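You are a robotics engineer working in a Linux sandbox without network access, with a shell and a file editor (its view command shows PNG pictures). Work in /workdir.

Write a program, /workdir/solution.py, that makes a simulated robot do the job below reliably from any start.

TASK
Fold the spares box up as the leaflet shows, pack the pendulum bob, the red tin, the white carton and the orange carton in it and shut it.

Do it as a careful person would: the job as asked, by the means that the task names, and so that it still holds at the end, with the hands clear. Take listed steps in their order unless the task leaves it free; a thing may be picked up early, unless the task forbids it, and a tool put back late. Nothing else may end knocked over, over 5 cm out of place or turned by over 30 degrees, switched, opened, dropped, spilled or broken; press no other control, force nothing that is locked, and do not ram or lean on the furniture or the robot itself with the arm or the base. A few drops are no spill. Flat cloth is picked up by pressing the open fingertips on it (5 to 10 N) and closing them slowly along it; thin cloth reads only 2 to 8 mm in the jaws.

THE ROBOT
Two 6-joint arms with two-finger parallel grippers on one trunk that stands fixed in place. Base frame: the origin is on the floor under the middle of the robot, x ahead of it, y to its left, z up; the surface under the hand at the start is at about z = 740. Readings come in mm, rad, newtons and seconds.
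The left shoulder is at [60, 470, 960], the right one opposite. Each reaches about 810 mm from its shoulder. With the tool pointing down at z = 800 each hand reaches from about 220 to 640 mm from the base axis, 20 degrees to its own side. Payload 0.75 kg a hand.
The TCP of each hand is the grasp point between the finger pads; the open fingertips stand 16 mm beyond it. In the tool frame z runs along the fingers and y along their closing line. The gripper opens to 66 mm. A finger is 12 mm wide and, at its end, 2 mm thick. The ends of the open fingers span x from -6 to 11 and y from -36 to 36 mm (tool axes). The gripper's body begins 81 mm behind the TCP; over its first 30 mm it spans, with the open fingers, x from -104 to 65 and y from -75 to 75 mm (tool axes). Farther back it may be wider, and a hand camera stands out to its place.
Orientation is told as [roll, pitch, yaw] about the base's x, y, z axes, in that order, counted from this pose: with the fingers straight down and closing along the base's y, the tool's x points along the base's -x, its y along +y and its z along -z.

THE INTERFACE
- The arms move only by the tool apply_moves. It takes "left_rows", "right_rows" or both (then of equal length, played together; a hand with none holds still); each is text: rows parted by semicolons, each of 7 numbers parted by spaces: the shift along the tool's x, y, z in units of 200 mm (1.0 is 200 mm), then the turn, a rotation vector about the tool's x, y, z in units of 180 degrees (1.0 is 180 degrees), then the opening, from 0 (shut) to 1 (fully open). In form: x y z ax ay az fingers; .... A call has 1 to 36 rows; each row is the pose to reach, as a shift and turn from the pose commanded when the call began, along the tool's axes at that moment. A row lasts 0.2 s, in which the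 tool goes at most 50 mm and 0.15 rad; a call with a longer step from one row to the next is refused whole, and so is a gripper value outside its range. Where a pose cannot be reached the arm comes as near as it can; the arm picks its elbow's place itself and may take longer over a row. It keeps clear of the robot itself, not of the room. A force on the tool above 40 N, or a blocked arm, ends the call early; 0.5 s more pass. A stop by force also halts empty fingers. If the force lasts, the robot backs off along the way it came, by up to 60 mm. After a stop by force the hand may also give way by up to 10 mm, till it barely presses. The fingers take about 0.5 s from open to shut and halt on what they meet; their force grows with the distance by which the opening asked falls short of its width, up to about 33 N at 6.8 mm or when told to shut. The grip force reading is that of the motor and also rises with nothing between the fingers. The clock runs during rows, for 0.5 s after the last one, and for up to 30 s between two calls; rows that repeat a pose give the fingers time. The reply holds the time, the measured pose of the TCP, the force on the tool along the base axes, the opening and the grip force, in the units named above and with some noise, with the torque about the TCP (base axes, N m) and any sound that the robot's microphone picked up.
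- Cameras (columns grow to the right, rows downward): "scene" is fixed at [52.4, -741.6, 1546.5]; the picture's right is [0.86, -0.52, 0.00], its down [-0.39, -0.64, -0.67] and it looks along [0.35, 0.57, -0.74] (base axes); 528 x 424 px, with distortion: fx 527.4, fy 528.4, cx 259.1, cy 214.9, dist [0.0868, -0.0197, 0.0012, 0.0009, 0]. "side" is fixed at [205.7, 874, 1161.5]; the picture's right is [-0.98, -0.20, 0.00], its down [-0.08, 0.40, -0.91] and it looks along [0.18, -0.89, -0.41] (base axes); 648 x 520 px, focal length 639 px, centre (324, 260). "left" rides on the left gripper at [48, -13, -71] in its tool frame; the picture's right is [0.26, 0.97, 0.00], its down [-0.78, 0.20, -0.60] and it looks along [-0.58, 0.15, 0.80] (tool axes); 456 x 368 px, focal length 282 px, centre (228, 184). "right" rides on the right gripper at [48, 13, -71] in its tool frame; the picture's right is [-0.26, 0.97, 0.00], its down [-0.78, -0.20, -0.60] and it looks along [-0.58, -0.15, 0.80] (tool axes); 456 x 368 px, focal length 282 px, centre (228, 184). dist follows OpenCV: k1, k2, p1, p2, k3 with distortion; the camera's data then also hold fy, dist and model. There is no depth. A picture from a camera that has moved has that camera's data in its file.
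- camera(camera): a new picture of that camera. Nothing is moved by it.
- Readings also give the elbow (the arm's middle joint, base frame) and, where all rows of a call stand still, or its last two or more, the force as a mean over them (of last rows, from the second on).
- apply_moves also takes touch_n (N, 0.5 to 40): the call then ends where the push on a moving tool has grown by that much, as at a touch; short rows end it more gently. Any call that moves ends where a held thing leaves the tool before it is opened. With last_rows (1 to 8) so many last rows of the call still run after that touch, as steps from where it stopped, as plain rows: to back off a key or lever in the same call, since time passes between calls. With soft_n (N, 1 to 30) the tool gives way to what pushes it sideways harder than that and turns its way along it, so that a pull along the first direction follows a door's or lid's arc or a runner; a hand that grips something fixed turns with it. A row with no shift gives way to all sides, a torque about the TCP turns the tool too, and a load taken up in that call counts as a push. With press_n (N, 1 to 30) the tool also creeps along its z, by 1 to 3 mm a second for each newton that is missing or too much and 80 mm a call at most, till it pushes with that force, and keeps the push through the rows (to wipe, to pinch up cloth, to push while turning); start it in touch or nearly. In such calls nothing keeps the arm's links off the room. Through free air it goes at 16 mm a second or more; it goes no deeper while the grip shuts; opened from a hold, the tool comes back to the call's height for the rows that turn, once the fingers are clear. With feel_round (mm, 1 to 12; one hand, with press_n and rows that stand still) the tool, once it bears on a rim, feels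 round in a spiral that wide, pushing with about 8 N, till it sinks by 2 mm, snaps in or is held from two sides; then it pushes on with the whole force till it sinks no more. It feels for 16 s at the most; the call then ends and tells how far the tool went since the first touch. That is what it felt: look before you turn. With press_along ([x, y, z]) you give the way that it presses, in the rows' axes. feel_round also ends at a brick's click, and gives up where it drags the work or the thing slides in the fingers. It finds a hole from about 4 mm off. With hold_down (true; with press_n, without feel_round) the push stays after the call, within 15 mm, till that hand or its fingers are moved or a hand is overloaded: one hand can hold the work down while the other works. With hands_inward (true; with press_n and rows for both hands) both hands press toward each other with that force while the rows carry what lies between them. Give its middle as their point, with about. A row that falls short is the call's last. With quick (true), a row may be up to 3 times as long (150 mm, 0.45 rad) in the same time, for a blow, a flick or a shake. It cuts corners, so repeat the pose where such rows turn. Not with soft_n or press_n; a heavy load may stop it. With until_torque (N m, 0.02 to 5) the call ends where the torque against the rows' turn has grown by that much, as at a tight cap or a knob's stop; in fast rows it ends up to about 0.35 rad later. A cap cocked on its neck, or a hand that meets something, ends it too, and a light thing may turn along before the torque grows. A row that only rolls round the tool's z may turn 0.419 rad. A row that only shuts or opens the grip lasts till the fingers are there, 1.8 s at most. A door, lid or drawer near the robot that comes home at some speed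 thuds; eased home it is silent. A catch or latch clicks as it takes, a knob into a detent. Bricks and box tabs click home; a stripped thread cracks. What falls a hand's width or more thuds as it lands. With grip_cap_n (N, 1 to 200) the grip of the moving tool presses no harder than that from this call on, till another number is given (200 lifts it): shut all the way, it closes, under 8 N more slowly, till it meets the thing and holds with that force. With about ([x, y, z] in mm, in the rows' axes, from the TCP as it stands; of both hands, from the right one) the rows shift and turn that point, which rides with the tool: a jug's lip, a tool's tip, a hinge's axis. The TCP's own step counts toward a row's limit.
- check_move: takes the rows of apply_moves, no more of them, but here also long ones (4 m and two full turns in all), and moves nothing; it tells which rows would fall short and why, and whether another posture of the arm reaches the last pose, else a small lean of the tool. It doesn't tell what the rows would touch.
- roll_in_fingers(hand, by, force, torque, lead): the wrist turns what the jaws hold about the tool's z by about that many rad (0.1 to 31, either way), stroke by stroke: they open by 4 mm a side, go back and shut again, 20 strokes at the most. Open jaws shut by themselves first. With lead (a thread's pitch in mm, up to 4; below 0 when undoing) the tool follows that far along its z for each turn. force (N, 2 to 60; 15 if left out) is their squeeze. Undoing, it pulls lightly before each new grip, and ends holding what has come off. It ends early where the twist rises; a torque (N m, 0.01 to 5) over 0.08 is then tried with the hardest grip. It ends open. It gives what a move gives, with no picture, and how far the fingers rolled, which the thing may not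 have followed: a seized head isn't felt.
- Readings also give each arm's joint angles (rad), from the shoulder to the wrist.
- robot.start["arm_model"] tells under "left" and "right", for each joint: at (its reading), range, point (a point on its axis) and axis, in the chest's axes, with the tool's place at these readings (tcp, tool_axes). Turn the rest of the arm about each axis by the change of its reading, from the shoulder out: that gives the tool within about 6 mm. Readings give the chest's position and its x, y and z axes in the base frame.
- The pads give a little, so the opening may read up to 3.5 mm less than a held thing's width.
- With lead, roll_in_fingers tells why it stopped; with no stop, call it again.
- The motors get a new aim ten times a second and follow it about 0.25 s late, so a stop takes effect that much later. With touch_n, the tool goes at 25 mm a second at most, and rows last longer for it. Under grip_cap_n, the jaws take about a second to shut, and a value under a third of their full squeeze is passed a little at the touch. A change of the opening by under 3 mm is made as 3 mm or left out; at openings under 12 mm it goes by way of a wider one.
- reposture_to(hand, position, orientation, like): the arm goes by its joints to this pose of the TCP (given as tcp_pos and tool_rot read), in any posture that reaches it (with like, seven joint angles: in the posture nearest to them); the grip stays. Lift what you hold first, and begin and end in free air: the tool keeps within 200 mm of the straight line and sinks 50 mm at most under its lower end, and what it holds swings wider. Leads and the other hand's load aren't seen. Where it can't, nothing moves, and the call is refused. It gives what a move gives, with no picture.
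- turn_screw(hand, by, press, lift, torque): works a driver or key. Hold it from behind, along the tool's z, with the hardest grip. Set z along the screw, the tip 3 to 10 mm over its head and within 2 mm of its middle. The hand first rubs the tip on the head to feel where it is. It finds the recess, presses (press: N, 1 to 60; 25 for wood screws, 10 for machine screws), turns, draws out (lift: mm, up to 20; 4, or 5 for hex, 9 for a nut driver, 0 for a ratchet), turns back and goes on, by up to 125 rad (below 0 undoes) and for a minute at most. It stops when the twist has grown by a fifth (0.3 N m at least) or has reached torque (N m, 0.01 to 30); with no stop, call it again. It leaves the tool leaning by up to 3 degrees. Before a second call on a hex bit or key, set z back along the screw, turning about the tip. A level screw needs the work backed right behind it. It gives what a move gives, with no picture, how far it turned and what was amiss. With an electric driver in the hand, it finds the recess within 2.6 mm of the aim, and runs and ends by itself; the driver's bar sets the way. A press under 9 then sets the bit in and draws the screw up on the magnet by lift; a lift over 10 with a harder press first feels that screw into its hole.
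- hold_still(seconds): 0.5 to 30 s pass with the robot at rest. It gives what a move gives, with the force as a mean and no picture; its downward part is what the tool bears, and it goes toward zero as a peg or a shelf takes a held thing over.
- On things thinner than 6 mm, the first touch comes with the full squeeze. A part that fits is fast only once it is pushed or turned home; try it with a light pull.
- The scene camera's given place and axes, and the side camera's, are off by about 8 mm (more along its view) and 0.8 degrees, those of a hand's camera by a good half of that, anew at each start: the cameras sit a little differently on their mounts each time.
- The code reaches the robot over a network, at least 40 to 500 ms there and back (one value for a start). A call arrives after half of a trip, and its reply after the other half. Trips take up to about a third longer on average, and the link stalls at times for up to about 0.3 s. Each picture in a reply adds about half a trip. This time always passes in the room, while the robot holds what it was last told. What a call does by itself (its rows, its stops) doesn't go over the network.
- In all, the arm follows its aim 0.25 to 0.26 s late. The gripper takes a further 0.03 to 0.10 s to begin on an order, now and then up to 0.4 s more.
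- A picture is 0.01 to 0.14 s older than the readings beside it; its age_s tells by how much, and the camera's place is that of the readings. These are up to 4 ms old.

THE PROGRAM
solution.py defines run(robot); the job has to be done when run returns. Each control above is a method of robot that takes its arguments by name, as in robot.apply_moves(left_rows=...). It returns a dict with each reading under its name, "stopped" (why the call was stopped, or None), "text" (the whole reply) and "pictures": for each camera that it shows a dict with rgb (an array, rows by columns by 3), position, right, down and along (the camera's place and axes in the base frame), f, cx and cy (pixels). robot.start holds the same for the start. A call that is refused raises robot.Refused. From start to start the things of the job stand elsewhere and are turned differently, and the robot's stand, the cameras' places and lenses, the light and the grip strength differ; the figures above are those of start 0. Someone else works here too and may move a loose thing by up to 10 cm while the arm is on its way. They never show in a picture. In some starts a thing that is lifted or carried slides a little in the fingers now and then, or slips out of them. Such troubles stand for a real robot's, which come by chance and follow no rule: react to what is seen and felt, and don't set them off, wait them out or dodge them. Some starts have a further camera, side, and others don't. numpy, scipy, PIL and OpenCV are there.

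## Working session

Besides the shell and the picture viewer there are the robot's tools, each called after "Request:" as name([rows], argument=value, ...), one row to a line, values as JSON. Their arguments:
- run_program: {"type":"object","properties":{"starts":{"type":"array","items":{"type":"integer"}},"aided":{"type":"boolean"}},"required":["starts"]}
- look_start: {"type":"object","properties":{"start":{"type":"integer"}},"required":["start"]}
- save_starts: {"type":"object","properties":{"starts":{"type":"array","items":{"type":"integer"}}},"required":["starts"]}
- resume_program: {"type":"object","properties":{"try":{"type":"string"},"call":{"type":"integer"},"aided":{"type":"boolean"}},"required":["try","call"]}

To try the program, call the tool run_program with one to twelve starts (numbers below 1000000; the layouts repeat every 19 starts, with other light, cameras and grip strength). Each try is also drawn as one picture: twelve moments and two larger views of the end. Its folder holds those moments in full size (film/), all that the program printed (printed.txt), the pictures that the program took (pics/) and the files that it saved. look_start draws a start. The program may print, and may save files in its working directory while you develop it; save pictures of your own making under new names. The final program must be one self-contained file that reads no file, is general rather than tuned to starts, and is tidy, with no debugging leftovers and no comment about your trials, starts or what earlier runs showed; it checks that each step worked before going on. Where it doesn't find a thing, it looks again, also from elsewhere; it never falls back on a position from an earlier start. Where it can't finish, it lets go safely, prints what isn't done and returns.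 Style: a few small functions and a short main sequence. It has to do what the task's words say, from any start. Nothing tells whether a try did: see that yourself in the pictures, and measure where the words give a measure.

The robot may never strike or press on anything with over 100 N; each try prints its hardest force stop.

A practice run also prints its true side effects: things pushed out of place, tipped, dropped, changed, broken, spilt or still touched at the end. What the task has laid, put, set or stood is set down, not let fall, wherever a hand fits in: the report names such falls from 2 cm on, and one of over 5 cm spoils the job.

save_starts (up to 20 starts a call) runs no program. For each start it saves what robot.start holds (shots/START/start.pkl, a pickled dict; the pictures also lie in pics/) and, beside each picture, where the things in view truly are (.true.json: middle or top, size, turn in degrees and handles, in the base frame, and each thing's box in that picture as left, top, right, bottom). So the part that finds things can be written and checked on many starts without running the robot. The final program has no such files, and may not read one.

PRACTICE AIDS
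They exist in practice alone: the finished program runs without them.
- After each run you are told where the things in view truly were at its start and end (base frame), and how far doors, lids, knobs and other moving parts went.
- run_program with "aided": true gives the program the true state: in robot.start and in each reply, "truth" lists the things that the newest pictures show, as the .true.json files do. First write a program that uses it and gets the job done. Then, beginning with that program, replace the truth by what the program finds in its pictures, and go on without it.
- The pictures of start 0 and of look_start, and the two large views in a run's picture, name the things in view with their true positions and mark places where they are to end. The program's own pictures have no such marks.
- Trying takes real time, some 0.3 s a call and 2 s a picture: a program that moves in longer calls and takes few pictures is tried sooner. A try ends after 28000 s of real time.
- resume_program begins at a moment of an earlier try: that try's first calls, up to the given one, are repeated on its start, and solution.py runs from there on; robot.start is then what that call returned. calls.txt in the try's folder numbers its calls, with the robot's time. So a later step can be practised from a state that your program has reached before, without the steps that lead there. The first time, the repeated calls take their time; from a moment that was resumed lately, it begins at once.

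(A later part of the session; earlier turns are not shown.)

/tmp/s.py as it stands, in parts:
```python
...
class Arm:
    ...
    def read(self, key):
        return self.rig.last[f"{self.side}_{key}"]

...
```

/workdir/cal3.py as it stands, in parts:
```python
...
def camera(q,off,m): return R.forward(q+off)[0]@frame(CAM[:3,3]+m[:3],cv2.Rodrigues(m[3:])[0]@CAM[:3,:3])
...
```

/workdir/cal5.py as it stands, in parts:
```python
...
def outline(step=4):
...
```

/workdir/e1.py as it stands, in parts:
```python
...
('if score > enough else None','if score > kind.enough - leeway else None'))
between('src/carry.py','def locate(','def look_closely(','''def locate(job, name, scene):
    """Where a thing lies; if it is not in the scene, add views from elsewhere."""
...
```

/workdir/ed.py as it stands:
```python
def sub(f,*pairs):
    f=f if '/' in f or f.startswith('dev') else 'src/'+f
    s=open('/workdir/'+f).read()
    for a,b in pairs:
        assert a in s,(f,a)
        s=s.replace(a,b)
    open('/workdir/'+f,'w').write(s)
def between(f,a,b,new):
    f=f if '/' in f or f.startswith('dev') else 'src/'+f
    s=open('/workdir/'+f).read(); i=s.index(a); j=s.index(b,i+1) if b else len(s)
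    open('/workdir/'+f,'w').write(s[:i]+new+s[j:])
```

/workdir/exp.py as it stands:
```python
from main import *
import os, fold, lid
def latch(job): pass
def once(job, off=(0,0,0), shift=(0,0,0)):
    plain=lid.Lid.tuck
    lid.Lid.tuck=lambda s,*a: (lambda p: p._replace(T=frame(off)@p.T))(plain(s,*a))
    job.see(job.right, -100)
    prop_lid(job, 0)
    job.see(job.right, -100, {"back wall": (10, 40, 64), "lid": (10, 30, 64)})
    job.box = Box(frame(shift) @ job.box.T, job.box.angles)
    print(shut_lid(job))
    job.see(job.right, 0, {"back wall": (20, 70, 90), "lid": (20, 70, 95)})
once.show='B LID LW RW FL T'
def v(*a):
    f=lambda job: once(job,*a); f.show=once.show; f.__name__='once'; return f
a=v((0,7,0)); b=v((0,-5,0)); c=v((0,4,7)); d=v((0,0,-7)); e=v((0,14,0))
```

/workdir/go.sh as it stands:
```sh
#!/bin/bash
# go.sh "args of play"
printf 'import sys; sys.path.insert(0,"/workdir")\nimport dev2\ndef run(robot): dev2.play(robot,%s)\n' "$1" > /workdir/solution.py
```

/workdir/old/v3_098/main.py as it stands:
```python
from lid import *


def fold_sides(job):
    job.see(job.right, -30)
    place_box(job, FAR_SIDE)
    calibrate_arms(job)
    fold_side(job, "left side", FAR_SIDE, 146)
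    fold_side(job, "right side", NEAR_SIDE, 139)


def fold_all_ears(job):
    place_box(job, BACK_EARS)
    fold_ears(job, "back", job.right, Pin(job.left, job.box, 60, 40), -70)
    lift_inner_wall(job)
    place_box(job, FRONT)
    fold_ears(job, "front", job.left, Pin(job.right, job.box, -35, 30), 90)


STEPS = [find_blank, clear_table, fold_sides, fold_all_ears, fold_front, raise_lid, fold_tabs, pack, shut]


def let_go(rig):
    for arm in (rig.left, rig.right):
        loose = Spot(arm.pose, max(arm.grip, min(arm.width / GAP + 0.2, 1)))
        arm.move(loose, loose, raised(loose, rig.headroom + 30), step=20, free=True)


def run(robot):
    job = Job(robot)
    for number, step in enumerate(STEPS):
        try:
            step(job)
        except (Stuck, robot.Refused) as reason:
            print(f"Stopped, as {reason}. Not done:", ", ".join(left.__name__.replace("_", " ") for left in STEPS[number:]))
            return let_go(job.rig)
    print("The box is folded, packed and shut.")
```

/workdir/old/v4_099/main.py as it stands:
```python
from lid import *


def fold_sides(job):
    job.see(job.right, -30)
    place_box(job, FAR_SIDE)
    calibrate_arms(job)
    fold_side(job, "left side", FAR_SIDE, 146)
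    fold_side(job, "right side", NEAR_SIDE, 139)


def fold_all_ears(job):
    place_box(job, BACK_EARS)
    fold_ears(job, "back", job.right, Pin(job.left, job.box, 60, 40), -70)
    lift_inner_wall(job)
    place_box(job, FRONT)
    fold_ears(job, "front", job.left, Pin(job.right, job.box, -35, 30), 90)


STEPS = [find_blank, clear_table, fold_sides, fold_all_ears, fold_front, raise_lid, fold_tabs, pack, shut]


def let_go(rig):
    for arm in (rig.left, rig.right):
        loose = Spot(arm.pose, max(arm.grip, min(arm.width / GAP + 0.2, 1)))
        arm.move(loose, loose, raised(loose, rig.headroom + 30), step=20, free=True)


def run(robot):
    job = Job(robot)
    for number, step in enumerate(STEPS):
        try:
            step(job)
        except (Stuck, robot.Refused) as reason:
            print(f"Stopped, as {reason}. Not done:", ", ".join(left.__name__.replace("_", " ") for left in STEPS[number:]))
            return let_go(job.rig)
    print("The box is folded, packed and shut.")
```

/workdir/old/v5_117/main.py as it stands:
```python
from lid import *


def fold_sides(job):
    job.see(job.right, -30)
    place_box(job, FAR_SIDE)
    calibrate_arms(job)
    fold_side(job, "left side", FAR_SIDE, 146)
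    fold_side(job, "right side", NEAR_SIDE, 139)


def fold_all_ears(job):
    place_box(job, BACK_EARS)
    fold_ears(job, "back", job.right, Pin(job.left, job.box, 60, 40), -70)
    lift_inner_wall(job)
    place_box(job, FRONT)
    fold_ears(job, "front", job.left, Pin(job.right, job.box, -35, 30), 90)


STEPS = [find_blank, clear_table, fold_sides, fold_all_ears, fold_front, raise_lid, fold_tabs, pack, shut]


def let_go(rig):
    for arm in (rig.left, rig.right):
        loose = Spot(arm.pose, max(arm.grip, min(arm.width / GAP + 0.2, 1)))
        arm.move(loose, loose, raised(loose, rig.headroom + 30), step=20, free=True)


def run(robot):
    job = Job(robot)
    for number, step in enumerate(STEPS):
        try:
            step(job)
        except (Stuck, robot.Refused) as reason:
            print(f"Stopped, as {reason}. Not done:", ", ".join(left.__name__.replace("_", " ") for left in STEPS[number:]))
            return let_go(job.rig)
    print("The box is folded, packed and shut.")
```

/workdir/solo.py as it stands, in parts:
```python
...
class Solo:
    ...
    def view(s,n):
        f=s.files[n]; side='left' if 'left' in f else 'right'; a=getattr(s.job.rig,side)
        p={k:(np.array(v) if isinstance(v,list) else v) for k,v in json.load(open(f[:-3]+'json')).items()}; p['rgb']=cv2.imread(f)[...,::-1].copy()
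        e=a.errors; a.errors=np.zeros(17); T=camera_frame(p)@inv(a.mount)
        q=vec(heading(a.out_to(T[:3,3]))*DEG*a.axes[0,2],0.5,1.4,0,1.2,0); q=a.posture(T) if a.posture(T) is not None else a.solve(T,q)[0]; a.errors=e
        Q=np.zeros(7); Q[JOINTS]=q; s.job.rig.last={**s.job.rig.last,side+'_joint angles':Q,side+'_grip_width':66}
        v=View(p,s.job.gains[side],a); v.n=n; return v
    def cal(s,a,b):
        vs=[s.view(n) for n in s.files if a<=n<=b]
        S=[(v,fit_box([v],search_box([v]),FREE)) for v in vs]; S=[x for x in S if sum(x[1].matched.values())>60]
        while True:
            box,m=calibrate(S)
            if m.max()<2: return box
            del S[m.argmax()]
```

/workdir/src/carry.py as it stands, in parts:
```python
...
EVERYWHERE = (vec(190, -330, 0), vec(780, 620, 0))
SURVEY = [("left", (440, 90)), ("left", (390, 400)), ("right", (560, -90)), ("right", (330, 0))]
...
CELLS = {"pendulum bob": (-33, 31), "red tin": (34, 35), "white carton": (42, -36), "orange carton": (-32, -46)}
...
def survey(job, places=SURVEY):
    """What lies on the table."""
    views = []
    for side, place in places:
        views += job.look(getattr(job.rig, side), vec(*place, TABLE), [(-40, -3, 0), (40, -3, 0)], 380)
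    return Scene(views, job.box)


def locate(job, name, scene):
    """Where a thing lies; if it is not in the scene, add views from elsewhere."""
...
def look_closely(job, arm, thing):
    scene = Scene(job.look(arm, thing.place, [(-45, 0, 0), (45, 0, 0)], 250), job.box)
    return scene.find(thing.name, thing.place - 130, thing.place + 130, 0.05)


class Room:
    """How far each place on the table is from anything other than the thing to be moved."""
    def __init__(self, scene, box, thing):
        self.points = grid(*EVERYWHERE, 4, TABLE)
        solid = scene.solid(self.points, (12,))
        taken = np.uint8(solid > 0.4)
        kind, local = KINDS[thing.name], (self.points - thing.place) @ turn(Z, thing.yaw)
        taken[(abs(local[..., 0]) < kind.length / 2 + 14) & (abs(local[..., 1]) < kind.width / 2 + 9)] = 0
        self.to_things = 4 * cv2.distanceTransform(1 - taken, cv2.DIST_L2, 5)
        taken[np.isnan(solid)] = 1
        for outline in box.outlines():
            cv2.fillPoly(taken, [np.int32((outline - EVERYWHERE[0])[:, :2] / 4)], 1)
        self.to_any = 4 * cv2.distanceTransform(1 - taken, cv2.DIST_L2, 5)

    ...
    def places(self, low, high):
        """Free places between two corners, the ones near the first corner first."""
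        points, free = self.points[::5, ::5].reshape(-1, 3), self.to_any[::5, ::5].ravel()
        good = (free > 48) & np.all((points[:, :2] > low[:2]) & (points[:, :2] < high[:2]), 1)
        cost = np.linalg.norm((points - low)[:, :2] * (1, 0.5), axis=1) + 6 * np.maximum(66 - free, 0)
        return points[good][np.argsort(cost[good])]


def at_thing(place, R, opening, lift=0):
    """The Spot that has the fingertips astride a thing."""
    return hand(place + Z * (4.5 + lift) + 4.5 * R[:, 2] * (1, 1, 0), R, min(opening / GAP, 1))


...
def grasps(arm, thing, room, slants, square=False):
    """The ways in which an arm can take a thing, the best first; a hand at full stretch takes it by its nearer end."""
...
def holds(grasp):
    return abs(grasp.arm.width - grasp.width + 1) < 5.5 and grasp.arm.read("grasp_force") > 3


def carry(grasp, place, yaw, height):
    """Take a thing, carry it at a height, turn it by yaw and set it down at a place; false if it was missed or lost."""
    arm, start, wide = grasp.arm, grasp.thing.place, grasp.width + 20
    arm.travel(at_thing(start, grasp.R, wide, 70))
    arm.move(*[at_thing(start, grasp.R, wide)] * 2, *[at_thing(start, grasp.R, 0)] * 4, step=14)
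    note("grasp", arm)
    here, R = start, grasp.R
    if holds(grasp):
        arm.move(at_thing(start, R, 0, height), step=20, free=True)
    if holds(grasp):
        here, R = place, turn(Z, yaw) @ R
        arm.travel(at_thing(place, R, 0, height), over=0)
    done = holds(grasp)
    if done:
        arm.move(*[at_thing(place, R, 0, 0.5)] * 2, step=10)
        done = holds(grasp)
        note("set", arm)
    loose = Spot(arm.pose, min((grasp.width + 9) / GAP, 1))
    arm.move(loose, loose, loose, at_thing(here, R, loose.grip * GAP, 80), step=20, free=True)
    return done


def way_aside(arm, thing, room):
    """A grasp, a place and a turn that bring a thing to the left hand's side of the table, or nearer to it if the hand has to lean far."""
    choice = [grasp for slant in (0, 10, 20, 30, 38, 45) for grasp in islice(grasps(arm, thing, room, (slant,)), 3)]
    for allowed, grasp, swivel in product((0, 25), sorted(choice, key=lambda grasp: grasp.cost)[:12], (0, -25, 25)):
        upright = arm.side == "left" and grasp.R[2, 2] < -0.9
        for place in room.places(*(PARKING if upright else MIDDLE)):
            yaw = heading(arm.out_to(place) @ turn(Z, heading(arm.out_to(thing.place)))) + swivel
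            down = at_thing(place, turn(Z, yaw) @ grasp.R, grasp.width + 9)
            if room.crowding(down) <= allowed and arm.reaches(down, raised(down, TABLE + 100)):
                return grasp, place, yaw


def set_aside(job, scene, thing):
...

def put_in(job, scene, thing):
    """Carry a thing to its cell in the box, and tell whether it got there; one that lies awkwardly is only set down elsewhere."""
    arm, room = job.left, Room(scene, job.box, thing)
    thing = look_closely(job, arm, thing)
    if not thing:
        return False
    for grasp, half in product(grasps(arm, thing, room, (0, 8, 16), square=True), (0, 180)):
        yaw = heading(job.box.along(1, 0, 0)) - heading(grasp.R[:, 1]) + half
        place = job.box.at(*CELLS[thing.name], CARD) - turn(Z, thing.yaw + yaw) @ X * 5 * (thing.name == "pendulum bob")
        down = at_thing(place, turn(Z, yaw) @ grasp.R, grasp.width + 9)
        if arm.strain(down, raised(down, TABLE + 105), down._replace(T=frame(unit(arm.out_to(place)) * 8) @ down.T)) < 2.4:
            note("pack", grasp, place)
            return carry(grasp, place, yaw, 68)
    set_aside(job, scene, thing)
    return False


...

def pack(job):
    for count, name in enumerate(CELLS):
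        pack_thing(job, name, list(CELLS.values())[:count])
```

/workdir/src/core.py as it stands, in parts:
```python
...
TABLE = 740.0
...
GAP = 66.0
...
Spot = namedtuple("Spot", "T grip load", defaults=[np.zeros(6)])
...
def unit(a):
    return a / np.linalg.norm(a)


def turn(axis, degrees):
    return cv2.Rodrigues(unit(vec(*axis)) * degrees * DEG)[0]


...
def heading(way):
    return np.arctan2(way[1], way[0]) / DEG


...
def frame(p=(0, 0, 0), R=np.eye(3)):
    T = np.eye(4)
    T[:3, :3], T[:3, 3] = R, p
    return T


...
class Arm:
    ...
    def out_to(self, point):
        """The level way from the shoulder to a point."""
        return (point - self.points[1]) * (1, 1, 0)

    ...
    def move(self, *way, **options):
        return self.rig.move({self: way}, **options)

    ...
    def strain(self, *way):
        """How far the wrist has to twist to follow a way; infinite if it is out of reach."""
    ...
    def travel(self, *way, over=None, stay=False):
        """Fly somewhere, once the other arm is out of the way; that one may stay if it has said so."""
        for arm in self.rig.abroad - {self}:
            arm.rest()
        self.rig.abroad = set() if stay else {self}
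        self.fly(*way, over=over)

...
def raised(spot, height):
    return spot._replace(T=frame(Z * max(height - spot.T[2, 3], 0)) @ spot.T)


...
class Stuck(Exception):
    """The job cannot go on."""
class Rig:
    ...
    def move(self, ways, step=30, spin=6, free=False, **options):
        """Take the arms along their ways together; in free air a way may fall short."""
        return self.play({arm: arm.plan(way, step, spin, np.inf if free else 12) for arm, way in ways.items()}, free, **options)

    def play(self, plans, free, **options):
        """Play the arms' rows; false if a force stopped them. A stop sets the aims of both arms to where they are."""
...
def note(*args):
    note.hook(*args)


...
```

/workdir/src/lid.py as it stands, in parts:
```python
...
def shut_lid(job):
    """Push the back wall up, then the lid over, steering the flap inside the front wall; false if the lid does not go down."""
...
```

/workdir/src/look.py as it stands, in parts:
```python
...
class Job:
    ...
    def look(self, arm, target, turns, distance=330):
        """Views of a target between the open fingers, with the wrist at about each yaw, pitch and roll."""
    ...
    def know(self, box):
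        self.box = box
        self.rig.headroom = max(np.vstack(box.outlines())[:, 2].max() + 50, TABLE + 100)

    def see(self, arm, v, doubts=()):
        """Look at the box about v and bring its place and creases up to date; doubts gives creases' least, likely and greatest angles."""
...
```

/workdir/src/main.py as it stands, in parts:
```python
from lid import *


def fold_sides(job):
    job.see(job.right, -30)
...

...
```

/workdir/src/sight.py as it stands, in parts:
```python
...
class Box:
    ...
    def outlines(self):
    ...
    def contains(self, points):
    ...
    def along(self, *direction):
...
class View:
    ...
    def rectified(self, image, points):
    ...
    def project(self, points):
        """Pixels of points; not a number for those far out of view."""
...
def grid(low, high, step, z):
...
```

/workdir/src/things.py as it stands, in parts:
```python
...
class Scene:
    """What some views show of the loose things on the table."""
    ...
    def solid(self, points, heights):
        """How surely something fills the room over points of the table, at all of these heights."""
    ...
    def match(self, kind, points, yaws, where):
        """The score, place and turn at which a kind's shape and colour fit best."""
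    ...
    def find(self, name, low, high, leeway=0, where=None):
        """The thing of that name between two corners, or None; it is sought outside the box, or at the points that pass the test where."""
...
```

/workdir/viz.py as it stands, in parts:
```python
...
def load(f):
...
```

```bash
cd /workdir; python3 - <<'E'
import pickle
S=pickle.load(open('runs/123_start229/state_766.pkl','rb')); S['angles'].update({'back wall':43,'lid':47}); S['abroad']=['right']
pickle.dump(S,open('runs/123_start229/state_814.pkl','wb'))
E
cat >> exp.py <<'E'
def again(job):
    job.see(job.right, 0, {"back wall": (20, 52, 90), "lid": (20, 54, 95)})
    print(shut_lid(job))
    job.see(job.right, 0, {"back wall": (20, 70, 90), "lid": (20, 70, 95)})
again.show='B LID LW RW FL LB RB'
E
./go.sh "until='again',verbose=('again',),resume=('123_start229',814),steps=['latch']*8+['again'],pics=True"
```

```text
(no output)
```

Request:
resume_program(try="123_start229", call=814, aided=true)

```text
start 229: the program ran to its end; ended at 2153 s after 49 calls; force stops 0; side effects: none; picture: runs/135_start229/film.png
truly, at the start (base frame, mm): spares box middle [284.0, -177.0, 741.0], turned 170.0 degrees; pendulum bob middle [260.0, 118.0, 749.0], turned 139.0 degrees; spares box inside top [284.0, -179.0, 743.0], turned 170.0 degrees; red tin middle [515.0, 25.0, 749.0], turned 68.0 degrees; white carton middle [407.0, 439.0, 749.0], turned -94.0 degrees; orange carton middle [442.0, 173.0, 750.0], turned 11.0 degrees; spares box left side middle [393.0, -197.0, 741.0], turned to 0.0 degrees (shut 90.0, open 0.0); spares box left front ear middle [413.0, -86.0, 741.0], turned to -0.0 degrees (shut 90.0, open 0.0); spares box front wall middle [303.0, -68.0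, 741.0], turned to -0.0 degrees (shut 90.0, open 0.0); spares box wall top middle [308.0, -40.0, 741.0], turned to -0.0 degrees (shut 90.0, open 0.0); spares box inner wall middle [313.0, -13.0, 741.0], turned to -0.0 degrees (shut 90.0, open 0.0); spares box left back ear middle [374.0, -306.0, 741.0], turned to 0.0 degrees (shut 90.0, open 0.0); spares box back wall middle [264.0, -287.0, 741.0], turned to -0.0 degrees (shut 90.0, open 0.0); spares box right side middle [174.0, -158.0, 741.0], turned to 0.0 degrees (shut 90.0, open 0.0); spares box right front ear middle [194.0, -47.0, 741.0], turned to -0.0 degrees (shut 90.0, open 0.0); pendulum spider middle [402.0, 330.0, 765.0], turned -92.0 degrees
truly, at the end (base frame, mm): spares box middle [376.0, 48.0, 741.0], turned 179.0 degrees; pendulum bob middle [344.0, 87.0, 752.0], turned -179.0 degrees; spares box inside top [376.0, 46.0, 743.0], turned 179.0 degrees; red tin middle [415.0, 82.0, 752.0], turned 51.0 degrees; white carton middle [416.0, 18.0, 752.0], turned -91.0 degrees; orange carton middle [344.0, 5.0, 753.0], turned -91.0 degrees; spares box lid middle [376.0, 41.0, 787.0], turned to 94.7 degrees (shut 90.0, open 0.0); spares box back wall middle [374.0, -40.0, 766.0], turned to 87.6 degrees (shut 90.0, open 0.0); spares box right back ear middle [315.0, -34.0, 766.0], turned to 89.4 degrees (shut 90.0, open 0.0); pendulum spider middle [402.0, 330.0, 765.0], turned -92.0 degrees; spares box left back ear middle [434.0, -37.0, 766.0], turned to 89.4 degrees (shut 90.0, open 0.0); spares box right lid wing middle [293.0, 45.0, 768.0], turned to 87.9 degrees (shut 90.0, open 0.0); spares box right side middle [290.0, 50.0, 766.0], turned to 89.7 degrees (shut 90.0, open 0.0); spares box left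 lid wing middle [459.0, 42.0, 768.0], turned to 87.9 degrees (shut 90.0, open 0.0); spares box left side middle [463.0, 46.0, 766.0], turned to 89.7 degrees (shut 90.0, open 0.0); spares box wall top middle [378.0, 132.0, 790.0], turned to 92.9 degrees (shut 90.0, open 0.0)
truly, parts that move: spares box left side turns from 90 (shut) to 0 (open) degrees: 0 at the start, 0 to 89.7 on the way, 89.7 at the end; spares box left front ear turns from 90 (shut) to 0 (open) degrees: -0 at the start, -0 to -0 on the way, -0 at the end; spares box front wall turns from 90 (shut) to 0 (open) degrees: -0 at the start, -0 to 90.4 on the way, 89.4 at the end; spares box wall top turns from 90 (shut) to 0 (open) degrees: -0 at the start, -0 to 92.9 on the way, 92.9 at the end; spares box inner wall turns from 90 (shut) to 0 (open) degrees: -0 at the start, -0 to 94.6 on the way, 86.2 at the end; spares box left back ear turns from 90 (shut) to 0 (open) degrees: 0 at the start, 0 to 89.7 on the way, 89.4 at the end; spares box back wall turns from 90 (shut) to 0 (open) degrees: -0 at the start, -0 to 90.6 on the way, 87.6 at the end; spares box right side turns from 90 (shut) to 0 (open) degrees: 0 at the start, 0 to 89.7 on the way, 89.7 at the end
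True
```

```bash
cd /workdir; cat $(ls -d runs/1*_start229 | tail -1)/log.txt
```

```text
818 see [ 0.1 -0.7 -0.5] n537 m0.3% box 377 48 -1 | RB=86(-8) LB=86(-6) B=48 LID=43 LW=88 RW=88 FL=85(-6)
822  steady [ 5.5 88.  43.1] [ 3.2 78.2 51.8] [-1  2  8] g 11.7 6.4 box 377 48 -1 | RB=86 LB=86 B=48 LID~43 LW=88 RW~88 FL~85
826  push (58, 36, 24) [  13.5 -112.9   70. ] [  -8.2 -112.8   70.2] [-6 -6  5] g 20.1 0.1 box 377 48 -1 | RB=87 LB=87 B=57 LID=43 LW=88 RW=88 FL~85
828  push (75, 34, 20) [ 10.9 -96.   70.2] [-10.8 -96.   70.2] [-6 -6  4] g 20.1 0.0 box 377 48 -1 | RB=88 LB=88 B=69 LID=48 LW=88 RW=88 FL~85
830  push (90, 36, 20) [ 10.1 -76.6  69. ] [-11.6 -76.6  69.1] [-6 -8  5] g 20.1 0.0 box 377 48 -1 | RB=89 LB=89 B=83 LID=52 LW=88 RW=88 FL=85
832  push (90, 44, 24) [  9.7 -71.7  68.2] [-12.  -71.7  68.2] [-2 -3 -2] g 20.1 0.1 box 377 48 -1 | RB=89 LB=89 B=86 LID=55 LW=88 RW=88 FL=85
834  push (90, 50, 42) [  8.6 -57.7  77. ] [-13.4 -57.8  77.2] [-4 -5  1] g 20.4 0.4 box 377 48 -1 | RB=89 LB=89 B=88 LID=54 LW=88 RW=88 FL=85
836  push (90, 58, 55) [ 10.4 -43.8  79.5] [-11.3 -43.8  79.6] [-8 -9  2] g 20.1 0.0 box 377 48 -1 | RB=90 LB=90 B=90 LID=58 LW=88 RW=88 FL=85
838  push (90, 58, 75) [ 11.4 -26.8  88.7] [-10.3 -26.6  89. ] [ -9 -11   2] g 20.1 0.1 box 377 48 -1 | RB=90 LB=90 B=90 LID=59 LW=88 RW=88 FL=85
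840  push (90, 60, 95) [11.6 -9.1 96.9] [-10.1  -9.   97. ] [ -9 -11   1] g 20.1 0.1 box 377 48 -1 | RB=90 LB=90 B=89 LID=61 LW=88 RW=88 FL=85
842  push (90, 62, 92) [11.9 -7.6 94.9] [-9.8 -7.6 95. ] [1 1 4] g 20.1 0.0 box 377 48 -1 | RB=89 LB=89 B=88 LID=65 LW=88 RW=88 FL=85
!! 843 STOP row 4 (left hand): the held thing left the tool
847  tuck [-1.8 59.9 87. ] [-1.8 58.6 87.9] [-11   9   4] g 0.0 25.1 box 376 49 -1 | RB~89 LB~89 B=85 LID=71 LW=88 RW=88 FL=119
849  tucked [-2.2 67.5 54.8] [-2.2 66.2 55.7] [1 2 5] g 0.0 26.3 box 376 48 -1 | RB~89 LB~89 B=86 LID=83 LW=88 RW=88 FL=114
853  pressed [ 8.   5.3 52.3] [-13.7   5.1  52.4] [-6 -8  6] g 20.1 0.1 box 376 48 -1 | RB~89 LB~89 B=88 LID=94 LW=88 RW=88 FL=85
855  pressed [ 7.9  5.1 51.3] [-13.8   4.9  51.4] [3 4 6] g 20.1 0.0 box 376 48 -1 | RB~89 LB~89 B=88 LID=95 LW=88 RW=88 FL=85
863 see [-0.6 -0.8 -0.5] n615 m0.4% box 376 48 -1 | RB=89(-8) LB=89(-5) B=88 LID=95(-7) LW=88(-3) RW=88 FL~85(-5)
== again done at call 863, 2152 s, real 87 s cpu 1
```

```bash
cd /workdir; cat > t39.py <<'E'
from solo import *
S=Solo('123_start228'); ns=list(S.files); box=S.cal(ns[3],ns[18])
P=grid(vec(310,240,0),vec(500,430,0),1.4,TABLE+10); t=[]
for n in ns:
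    if 'left' not in S.files[n]: continue
    v=S.view(n); px=v.project(vec(402,330,750))
    if not np.isfinite(px).all() or not (20<px[0]<436 and 20<px[1]<348) or np.isnan(v.warmth[int(px[1]),int(px[0])]) or v.T[2,2]>-.6 or np.linalg.norm(v.T[:2,3]-(402,330))>260: continue
    a=np.uint8(np.nan_to_num(v.rectified(np.float32(v.picture['rgb'][...,::-1]),P))).copy(); cv2.putText(a,str(n),(2,12),0,.45,(0,255,0)); t.append(a)
print(len(t)); t+=[t[0]*0]*(-len(t)%9)
cv2.imwrite('v/a.png',np.vstack([np.hstack(t[i:i+9]) for i in range(0,len(t),9)]))
E
python3 t39.py
```

```text
23
```

View /workdir/v/a.png

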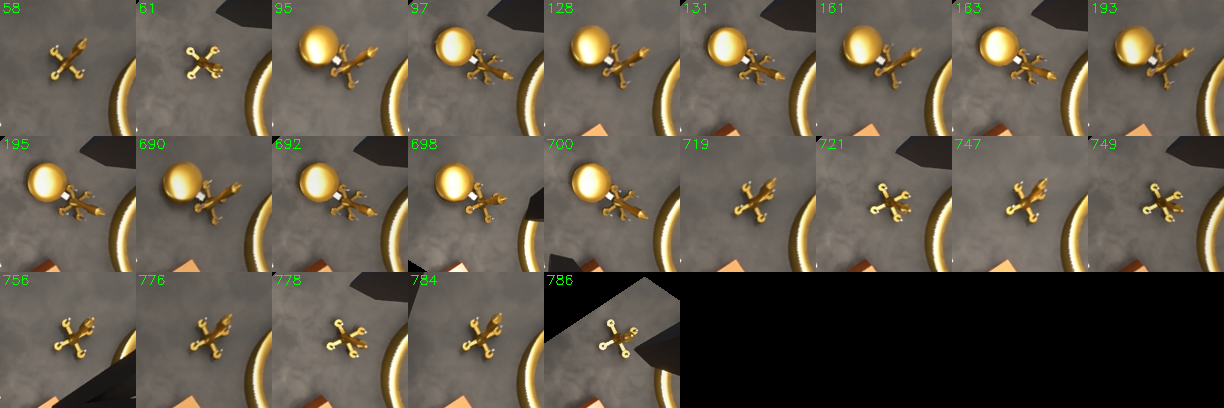

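```bash
cd /workdir; cat > t40.py <<'E'
from solo import *
import json
S=Solo('123_start228'); ns=list(S.files); box=S.cal(ns[3],ns[18]); S.job.know(box)
print([(n,S.files[n].split('_')[-1][0]) for n in ns if 50<n<100])
print([(t['name'],t['centre'][:2]) for t in json.load(open('shots/228/pics/000_side.true.json')) if t['name'] in KINDS or 'spider' in t['name'] or t['name']=='spares box'],box.T[:2,3])
sv=[n for n in ns if 50<n<100][:8]; vs=[S.view(n) for n in sv]; sc=Scene(vs,box)
th=sc.find('pendulum bob',*EVERYWHERE); print(th); room=Room(sc,box,th)
w=way_aside(S.job.left,th,room); print(w and (w[0].R[:,2],w[1],w[2])); print(room.places(*PARKING)[:5])
so=sc.solid(room.points,(12,)); im=np.hstack([np.nan_to_num(so,nan=.3)*255,np.clip(room.to_any*3,0,255)])
cv2.imwrite('v/a.png',cv2.resize(np.uint8(im),None,fx=2.5,fy=2.5,interpolation=cv2.INTER_NEAREST))
E
python3 t40.py; sed -n '45,85p' runs/123_start228/calls.txt | awk '{printf "%s:%s:%s ", $1,$2,substr($4,1,3)}'
```

```text
[(53, 'l'), (55, 'l'), (58, 'l'), (61, 'l'), (65, 'r'), (67, 'r'), (70, 'r'), (72, 'r'), (76, 'l'), (79, 'l'), (90, 'l'), (92, 'l'), (95, 'l'), (97, 'l')]
45:96.5:app 46:96.8:cam 47:101.6:app 48:102.0:cam 49:104.8:app 50:109.9:app 51:110.2:cam 52:114.3:app 53:114.7:cam 54:118.6:app 55:118.9:cam 56:122.8:app 57:123.1:cam 58:129.7:app 59:134.1:app 60:134.5:cam 61:138.7:app 62:139.1:cam 63:143.2:app 64:146.5:app 65:148.0:app 66:150.5:app 67:152.5:app 68:154.2:app 69:156.4:app 70:158.7:app 71:159.1:cam 72:163.4:app 73:163.7:cam 74:168.4:app 75:168.7:cam 76:173.6:app 77:173.9:cam 78:176.8:app 79:181.8:app 80:182.3:cam 81:186.3:app 82:186.7:cam 83:190.3:app 84:190.7:cam 85:194.5:app Traceback (most recent call last):
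  File "/workdir/t40.py", line 5, in <module>
    print([(t['name'],t['centre'][:2]) for t in json.load(open('shots/228/pics/000_side.true.json')) if t['name'] in KINDS or 'spider' in t['name'] or t['name']=='spares box'],box.T[:2,3])
                                                                                                        ~^^^^^^^^
TypeError: string indices must be integers, not 'str'
```

View /workdir/v/a.png

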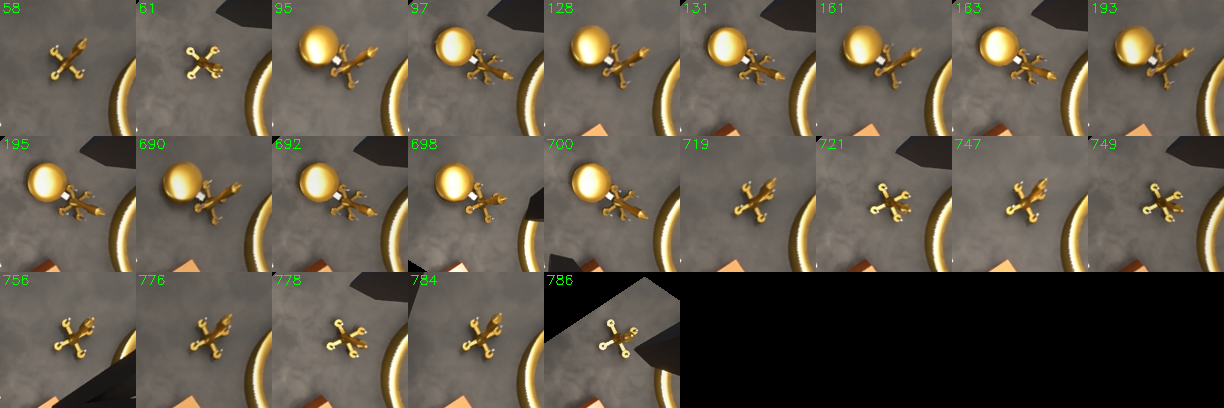

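```bash
cd /workdir; sed -i '/true.json/d' t40.py; python3 t40.py
```

```text
[(53, 'l'), (55, 'l'), (58, 'l'), (61, 'l'), (65, 'r'), (67, 'r'), (70, 'r'), (72, 'r'), (76, 'l'), (79, 'l'), (90, 'l'), (92, 'l'), (95, 'l'), (97, 'l')]
Thing(name='pendulum bob', place=array([255., 114., 740.]), yaw=np.int64(75))
(array([ 0.,  0., -1.]), array([310., 290., 740.]), np.float64(25.54106101076252))
[[310. 290. 740.]
 [310. 310. 740.]
 [370. 430. 740.]
 [370. 450. 740.]
 [370. 410. 740.]]
```

View /workdir/v/a.png

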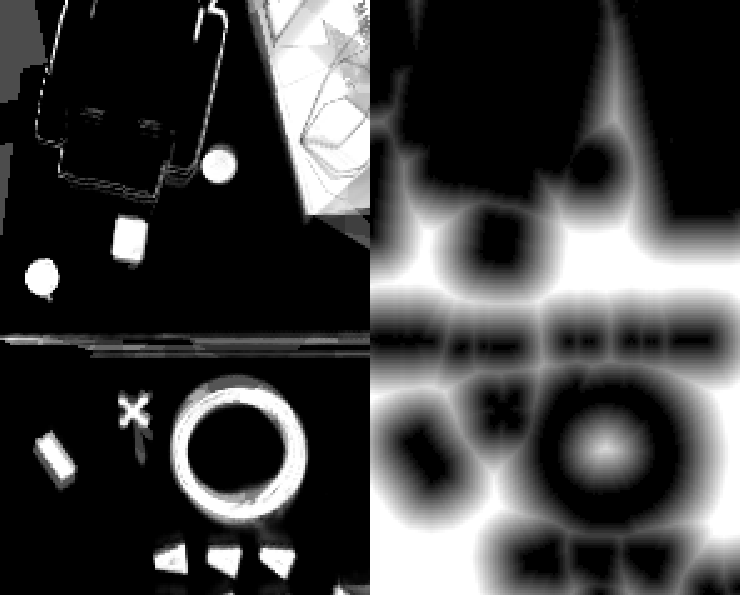

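```bash
cd /workdir; cat > solution.py <<'E'
def run(robot):
    r=robot.start; print(r['left_tcp_pos'],r['left_grip_width'],r['left_grasp_force'],r['text'][:200])
    for c in ('scene','left'):
        print([(t['name'],t['centre']) for t in robot.camera(camera=c)['truth'] if 'pendulum' in t['name']])
E
```

```text
(no output)
```

Request:
resume_program(try="123_start228", call=68, aided=true)

```text
start 228: the program ran to its end; ended at 155 s after 2 calls; force stops 0; side effects: pendulum bob was let fall 4 cm into its place; picture: runs/136_start228/film.png
truly, at the start (base frame, mm): spares box middle [402.0, -218.0, 741.0], turned -168.0 degrees; pendulum bob middle [257.0, 120.0, 749.0], turned -18.0 degrees; spares box inside top [402.0, -220.0, 743.0], turned -168.0 degrees; red tin middle [537.0, -63.0, 749.0], turned -157.0 degrees; white carton middle [275.0, 397.0, 749.0], turned 56.0 degrees; orange carton middle [395.0, 53.0, 750.0], turned -81.0 degrees; spares box right front ear middle [269.0, -132.0, 741.0], turned to -0.0 degrees (shut 90.0, open 0.0); spares box front wall middle [378.0, -109.0, 741.0], turned to -0.0 degrees (shut 90.0, open 0.0); spares box wall top middle [372.0, -82.0, 741.0], turned to -0.0 degrees (shut 90.0, open 0.0); spares box inner wall middle [366.0, -55.0, 741.0], turned to 0.0 degrees (shut 90.0, open 0.0); spares box right side middle [293.0, -242.0, 741.0], turned to 0.0 degrees (shut 90.0, open 0.0); spares box left front ear middle [486.0, -85.0, 741.0], turned to -0.0 degrees (shut 90.0, open 0.0); spares box left side middle [510.0, -194.0, 741.0], turned to 0.0 degrees (shut 90.0, open 0.0); pendulum spider middle [402.0, 330.0, 765.0], turned -92.0 degrees; spares box right back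 ear middle [317.0, -350.0, 741.0], turned to 0.0 degrees (shut 90.0, open 0.0); spares box back wall middle [425.0, -327.0, 741.0], turned to -0.0 degrees (shut 90.0, open 0.0)
truly, at the end (base frame, mm): spares box middle [402.0, -218.0, 741.0], turned -168.0 degrees; pendulum bob middle [345.0, 299.0, 749.0], turned -52.0 degrees; spares box inside top [402.0, -220.0, 743.0], turned -168.0 degrees; red tin middle [537.0, -63.0, 749.0], turned -157.0 degrees; white carton middle [275.0, 397.0, 749.0], turned 56.0 degrees; orange carton middle [395.0, 53.0, 750.0], turned -81.0 degrees; pendulum spider middle [402.0, 330.0, 765.0], turned -92.0 degrees; yellow carton middle [260.0, -635.0, 750.0], turned -10.0 degrees; green carton middle [400.0, -640.0, 749.0], turned 7.0 degrees; spares box right lid wing middle [350.0, -455.0, 741.0], turned to 0.0 degrees (shut 90.0, open 0.0); gilt bezel ring middle [570.0, 395.0, 748.0], turned -90.0 degrees; spares box lid flap middle [469.0, -530.0, 741.0], turned to 0.0 degrees (shut 90.0, open 0.0); spares box lid middle [448.0, -430.0, 741.0], turned to 0.0 degrees (shut 90.0, open 0.0); spares box right back ear middle [317.0, -350.0, 741.0], turned to 0.0 degrees (shut 90.0, open 0.0); hour two tile middle [460.0, 570.0, 745.0], turned -95.0 degrees; spares box inner wall middle [366.0, -55.0, 741.0], turned to 0.0 degrees (shut 90.0, open 0.0)
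truly, parts that move: spares box right front ear turns from 90 (shut) to 0 (open) degrees: -0 at the start, -0 to -0 on the way, -0 at the end; spares box front wall turns from 90 (shut) to 0 (open) degrees: -0 at the start, -0 to -0 on the way, -0 at the end; spares box wall top turns from 90 (shut) to 0 (open) degrees: -0 at the start, -0 to -0 on the way, -0 at the end; spares box inner wall turns from 90 (shut) to 0 (open) degrees: 0 at the start, 0 to 0 on the way, 0 at the end; spares box right side turns from 90 (shut) to 0 (open) degrees: 0 at the start, 0 to 0 on the way, 0 at the end; spares box left front ear turns from 90 (shut) to 0 (open) degrees: -0 at the start, -0 to -0 on the way, -0 at the end; spares box left side turns from 90 (shut) to 0 (open) degrees: 0 at the start, 0 to 0 on the way, 0 at the end; spares box right back ear turns from 90 (shut) to 0 (open) degrees: 0 at the start, 0 to 0 on the way, 0 at the end
[310.1, 288.7, 760.0] 0.0 23.0 time_s: 154.2
left_tcp_pos: [310.1, 288.7, 760.0]
left_tool_rot: [0.014, 0.01, -1.229]
left_wrist_force: [1.8, -0.7, 5.2]
left_ft_torque: [0.1, 0.21, 0.04]
left_grip_width: 0.0
left_grasp_force: 23.0

[('pendulum bob', [345.0, 299.0, 749.0]), ('pendulum spider', [402.0, 330.0, 765.0])]
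[('pendulum bob', [345.0, 299.0, 749.0]), ('pendulum spider', [402.0, 330.0, 765.0])]
```

```bash
cd /workdir; sed -n '195,338p' src/core.py
```

```text
        """Rows that are short enough, from an aim to a row."""
        parts = rows_between(self.forward(aim)[0], self.forward(row.aim)[0], 46, 8)
        return [row._replace(aim=aim + share * (row.aim - aim)) for share in np.arange(1, parts + 1) / parts]

    def text(self, rows):
        back, lines = inv(self.forward(self.row.aim)[0]), []
        for row in rows:
            T = back @ self.forward(row.aim)[0]
            lines.append(" ".join(f"{x:.6f}" for x in [*T[:3, 3] / 200, *rotvec(T[:3, :3]) / np.pi, np.clip(row.grip, 0, 1)]))
        return ";".join(lines)

    def move(self, *way, **options):
        return self.rig.move({self: way}, **options)

    def posture(self, T, near=None):
        """Joint readings that put the tool at T with the wrist well inside its range, or None."""
        q = vec(heading(self.out_to(T[:3, 3])) * DEG * self.axes[0, 2], 0.5, 1.4, 0, 1.2, 0)
        tilt = self.truly(q)[0][:3, :3].T @ T[:3, :3]
        q[5] = np.arctan2(tilt[1, 0] - tilt[0, 1], tilt[0, 0] + tilt[1, 1]) * np.sign(self.axes[5] @ self.home[:3, 2])
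        q, miss = self.solve(T, q if near is None else near)
        return q if miss < 1 and q[4] > 0.3 and abs(q[5]) < 2.9 and clear_of_stand(T) else None

    def strain(self, *way):
        """How far the wrist has to twist to follow a way; infinite if it is out of reach."""
        q, most = None, 0
        for spot in way:
            q = self.posture(spot.T, q)
            if q is None:
                return np.inf
            most = max(most, abs(q[5]))
        return most

    def reaches(self, *way):
        return self.strain(*way) < np.inf

    def swing(self, row, goal, grip):
        """The rows after a row that turn the joints evenly to goal, but do not let the tool sag."""
        rows, (A, B) = [row], (self.truly(q)[0] for q in (row.wanted, goal))
        count = max(rows_between(A, B, 36, 7), int(abs(goal - row.wanted).max() / 0.13))
        for t in np.arange(1, count + 1) / count:
            q = row.wanted + t * (goal - row.wanted)
            q = self.solve(raised(Spot(self.truly(q)[0], 0), A[2, 3] + t * (B[2, 3] - A[2, 3])).T, q)[0]
            rows += self.onward(rows[-1], q, row.grip + t * (grip - row.grip))
        return rows[1:]

    def rest(self):
        self.fly(Spot(frame(REST[self.side], aimed(Y)), 1))
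        self.rig.abroad.discard(self)

    def travel(self, *way, over=None, stay=False):
        """Fly somewhere, once the other arm is out of the way; that one may stay if it has said so."""
        for arm in self.rig.abroad - {self}:
            arm.rest()
        self.rig.abroad = set() if stay else {self}
        self.fly(*way, over=over)

    def fly(self, *way, over=None):
        """Move through free air, above the box or above a given height."""
        over = self.rig.headroom if over is None else over
        if not self.reaches(*way):
            raise Stuck(f"the {self.side} hand cannot reach {way[-1].T[:3, 3].round()}")
        for _ in range(2):
            rows = self.plan([raised(Spot(self.truly(self.row.wanted)[0], self.grip), over)], 36, 7, np.inf)
            q = self.posture(way[0].T)
            for spot in (raised(way[0], over), *way):
                near = self.posture(spot.T, q)
                if near is not None:
                    rows, q = rows + self.swing(rows[-1], near, spot.grip), near
            if self.rig.play({self: rows}, free=True):
                return
        raise Stuck(f"the {self.side} arm is blocked")


def raised(spot, height):
    return spot._replace(T=frame(Z * max(height - spot.T[2, 3], 0)) @ spot.T)


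def rows_between(A, B, step, spin):
    shift, angle = np.linalg.norm(B[:3, 3] - A[:3, 3]), np.linalg.norm(rotvec(A[:3, :3].T @ B[:3, :3]))
    return int(max(shift / step, angle / (spin * DEG))) + 1


class Stuck(Exception):
    """The job cannot go on."""


class Rig:
    """The robot with its two arms and its newest readings."""

    def __init__(self, robot):
        self.robot, self.last, self.headroom, self.heard = robot, robot.start, TABLE + 100, ""
        self.left, self.right = Arm(self, "left"), Arm(self, "right")
        self.abroad = {self.left, self.right}

    def move(self, ways, step=30, spin=6, free=False, **options):
        """Take the arms along their ways together; in free air a way may fall short."""
        return self.play({arm: arm.plan(way, step, spin, np.inf if free else 12) for arm, way in ways.items()}, free, **options)

    def play(self, plans, free, **options):
        """Play the arms' rows; false if a force stopped them. A stop sets the aims of both arms to where they are."""
        moved = list(plans)
        while any(plans.values()):
            length = min(36, max(map(len, plans.values())))
            part = {arm: (rows + [rows[-1] if rows else arm.row] * length)[:length] for arm, rows in plans.items()}
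            self.last = self.robot.apply_moves(**{f"{arm.side}_rows": arm.text(rows) for arm, rows in part.items()}, **options)
            self.heard += str(self.last.get("heard", ""))
            stopped = self.last["stopped"]
            slipped = re.search(r"row (\d+).*held thing", stopped or "")
            done = int(slipped[1]) if slipped else length
            for arm, rows in part.items():
                arm.row, plans[arm] = rows[done - 1], plans[arm][done:]
            for arm in (self.left, self.right) if stopped else ():
                if slipped:
                    plans[arm] = arm.toward(arm.q, arm.row) + plans.get(arm, [])
                arm.row = arm.row._replace(aim=arm.q, wanted=arm.q, load=np.zeros(6))
            if stopped and not slipped:
                return False
        for arm in moved if free else ():
            arm.row = arm.row._replace(aim=arm.q + arm.lag(arm.q, arm.row.sense), wanted=arm.q, load=np.zeros(6))
        return True


def hand(tip, R, grip, finger=0, push=np.zeros(3)):
    """The Spot that puts a fingertip at tip, pushing with a force: finger is +1 or -1 along the tool's y, or 0 for their middle."""
    lever = R @ (TIP + Y * finger * (grip * GAP / 2 + 0.8))
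    return Spot(frame(tip - lever, R), grip, np.r_[push, np.cross(lever, push)])


def tip_of(T, grip, finger=0):
    return put(T, TIP + Y * finger * (grip * GAP / 2 + 0.8))


def aimed(closing, pointing=-Z):
    """The tool's axes for fingers that point as given and close as nearly as can be along closing."""
    z = unit(pointing)
    y = unit(closing - (closing @ z) * z)
    return np.column_stack([np.cross(y, z), y, z])


def note(*args):
    note.hook(*args)


note.hook = lambda *args: None
```

```bash
cd /workdir; python3 - <<'E'
import glob,re
n=0;tot=0;starts=0
for f in sorted(glob.glob('runs/09[6-9]_start*/log.txt')):
    L=open(f).read().splitlines(); starts+=1
    for i,l in enumerate(L):
        if re.match(r'\d+ (aside|pack) ',l):
            tot+=1; c=int(l.split()[0])
            for m in L[i+1:i+4]:
                k=re.match(r'!! (\d+) (.*)',m)
                if k and int(k[1])-c<9: print(f[5:16],l[:70],'| +%d'%(int(k[1])-c),k[2][:60]); n+=1
print(starts,tot,n)
E
```

```text
096_start27 118 aside white carton left [719. 551.] -> [470.  30.] lean 30 w30 cos | +3 STOP row 3 (left hand): the force on the tool passed its lim
096_start27 118 aside white carton left [719. 551.] -> [470.  30.] lean 30 w30 cos | +4 STOP row 5 (left hand): the force on the tool passed its lim
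096_start27 118 aside white carton left [719. 551.] -> [470.  30.] lean 30 w30 cos | +5 STOP row 5 (left hand): the force on the tool passed its lim
097_start22 131 aside orange carton left [458.  88.] -> [410. 430.] lean 0 w45 cos | +4 STOP row 7 (left hand): the held thing left the tool
097_start30 774 pack red tin left [322. 394.] -> [405.  72.] lean 0 w52 cost 0 | +2 STOP row 7 (left hand): the force on the tool passed its lim
097_start30 799 pack red tin left [322. 391.] -> [404.  72.] lean 0 w52 cost 0 | +2 STOP row 7 (left hand): the force on the tool passed its lim
097_start30 824 pack red tin left [323. 391.] -> [404.  72.] lean 0 w52 cost 0 | +2 STOP row 8 (left hand): the force on the tool passed its lim
097_start30 849 pack red tin left [326. 391.] -> [404.  72.] lean 0 w52 cost 0 | +2 STOP row 7 (left hand): the force on the tool passed its lim
099_start68 834 pack orange carton left [429.   3.] -> [340.   3.] lean 8 w45 cost | +2 STOP row 7 (left hand): the force on the tool passed its lim
43 264 9
```

```bash
cd /workdir; python3 - <<'E'
from ed import *
sub('core.py',('''    def play(self, plans, free, **options):
        """Play the arms' rows; false if a force stopped them. A stop sets the aims of both arms to where they are."""''',
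'''    def play(self, plans, free, laden=False, **options):
        """Play the arms' rows; false if a force stopped them, or the loss of a load. A stop sets the aims of both arms to where they are."""'''),
("if stopped and not slipped:","if stopped and (laden or not slipped):"))
between('carry.py','def carry(','def way_aside','''def carry(grasp, place, yaw, height):
    """Take a thing, carry it at a height, turn it by yaw and set it down at a place; false if it was missed or lost."""
    arm, here, R, wide = grasp.arm, grasp.thing.place, grasp.R, grasp.width + 20
    arm.travel(at_thing(here, R, wide, 70))
    arm.move(*[at_thing(here, R, wide)] * 2, *[at_thing(here, R, 0)] * 4, step=14)
    note("grasp", arm)
    if holds(grasp):
        arm.move(at_thing(here, R, 0, height), step=20, free=True)
    if holds(grasp):
        here, R = place, turn(Z, yaw) @ R
        arm.travel(at_thing(here, R, 0, height), over=0)
    if arm.width > 5:
        arm.move(*[at_thing(here, R, 0, 0.5)] * 2, step=10, laden=True)
    note("set", arm)
    done = here is place and holds(grasp)
    loose = Spot(arm.pose, min((arm.width + 11) / GAP, 1))
    arm.move(loose, loose, loose, at_thing(here, R, loose.grip * GAP, 80), step=20, free=True)
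    return done


''')
between('carry.py','def put_in(','def pack(job','''def way_in(job, thing, room):
    """A grasp, a place and a turn that bring a thing to its cell in the box."""
    arm = job.left
    for grasp, half in product(grasps(arm, thing, room, (0, 8, 16), square=True), (0, 180)):
        yaw = heading(job.box.along(1, 0, 0)) - heading(grasp.R[:, 1]) + half
        place = job.box.at(*CELLS[thing.name], CARD) - turn(Z, thing.yaw + yaw) @ X * 5 * (thing.name == "pendulum bob")
        down = at_thing(place, turn(Z, yaw) @ grasp.R, grasp.width + 9)
        if arm.strain(down, raised(down, TABLE + 105), down._replace(T=frame(unit(arm.out_to(place)) * 8) @ down.T)) < 2.4:
            note("pack", grasp, place)
            return grasp, place, yaw


def put_in(job, scene, thing):
    """Carry a thing to its cell, and tell whether it got there; one that lies awkwardly is only set down elsewhere."""
    room, thing = Room(scene, job.box, thing), look_closely(job, job.left, thing)
    way = thing and way_in(job, thing, room)
    if thing and not way:
        set_aside(job, scene, thing)
    return bool(way) and carry(*way, 68)


def look_inside(job, name, filled):
    """A scene of the box's inside, and the thing if it shows there, clear of the cells that are already filled."""
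    def where(points):
        apart = [np.linalg.norm(points - job.box.at(*cell, 0), axis=-1) > 32 for cell in filled]
        return np.all([job.box.contains(points), *apart], 0)
    middle = job.box.at(0, 0, 0)
    scene = Scene(job.look(job.left, middle + 20 * Z, [(-50, 8, 0), (0, 15, 0), (50, 8, 0)], 280), job.box)
    return scene, scene.find(name, middle - 110, middle + 110, 0.2, where)


def straighten(job, scene, thing):
    """Take up a thing that has slipped into the box and set it in its cell, if the fingers fit beside it."""
    way = way_in(job, thing._replace(place=thing.place + CARD * Z), Room(scene, job.box, thing))
    if way and way[0].cost < 45:
        carry(*way, 68)


def pack_thing(job, name, filled):
    """A thing is packed once it shows in the box, or was set down there and is gone from its old place."""
    for _ in range(6):
        scene = survey(job, SURVEY[:2])
        thing = locate(job, name, scene)
        job.see(job.left, 0)
        carried = put_in(job, scene, thing)
        scene, inside = look_inside(job, name, filled)
        if inside and not carried:
            straighten(job, scene, inside)
            scene, inside = look_inside(job, name, filled)
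        if inside or carried and not look_closely(job, job.left, thing):
            return
    raise Stuck(f"the {name} could not be packed")


''')
sub('carry.py',('''        self.to_things = 4 *''','''        outlines = [(np.int32((outline - EVERYWHERE[0])[:, :2] / 4), np.ptp(outline[:, 2])) for outline in box.outlines()]
        cv2.polylines(taken, [corners for corners, height in outlines if height > 40], True, 1, 2)
        self.to_things = 4 *'''),
('''        for outline in box.outlines():
            cv2.fillPoly(taken, [np.int32((outline - EVERYWHERE[0])[:, :2] / 4)], 1)
''','''        for corners, _ in outlines:
            cv2.fillPoly(taken, [corners], 1)
'''))
E
cat ed.py; grep -n "seen_in_box" src/*.py; for d in runs/099_start*; do echo -n "$d "; grep -E "== fold_tabs" $d/log.txt | cut -c1-40; done
```

```text
def sub(f,*pairs):
    f=f if '/' in f or f.startswith('dev') else 'src/'+f
    s=open('/workdir/'+f).read()
    for a,b in pairs:
        assert a in s,(f,a)
        s=s.replace(a,b)
    open('/workdir/'+f,'w').write(s)
def between(f,a,b,new):
    f=f if '/' in f or f.startswith('dev') else 'src/'+f
    s=open('/workdir/'+f).read(); i=s.index(a); j=s.index(b,i+1) if b else len(s)
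    open('/workdir/'+f,'w').write(s[:i]+new+s[j:])
runs/099_start44 == fold_tabs done at call 682, 1586 s, r
runs/099_start46 == fold_tabs done at call 689, 1624 s, r
runs/099_start47 == fold_tabs done at call 616, 1564 s, r
runs/099_start48 runs/099_start51 == fold_tabs done at call 659, 1723 s, r
runs/099_start52 == fold_tabs done at call 632, 1497 s, r
runs/099_start53 == fold_tabs done at call 630, 1497 s, r
runs/099_start55 runs/099_start58 runs/099_start59 == fold_tabs done at call 748, 2031 s, r
runs/099_start68 == fold_tabs done at call 672, 1566 s, r
runs/099_start73 == fold_tabs done at call 590, 1502 s, r
```

```bash
cd /workdir; cat >> exp.py <<'E'
import carry as C
def dropping(job):
    plain=C.carry; todo={'red tin':(-6,-45),'orange carton':(4,8)}
    def carry(grasp,place,yaw,height):
        off=todo.pop(grasp.thing.name,None); arm=grasp.arm; travel=arm.travel
        def slip(*way,over=None,**k):
            if over!=0: return travel(*way,over=over,**k)
            s=way[0]._replace(T=frame((*off,0))@way[0].T@frame(R=turn(Z,12))); travel(s,over=0); arm.move(*[s._replace(grip=1)]*3,*[s]*4)
        if off: arm.travel=slip
        r=plain(grasp,place,yaw,height); arm.__dict__.pop('travel',None); print(grasp.thing.name,r); return r
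    C.carry=carry; C.pack(job)
E
./go.sh "until='dropping',verbose=('grasp','set'),resume=('099_start47',616),steps=['latch']*7+['dropping'],pics=False"
```

```text
(no output)
```

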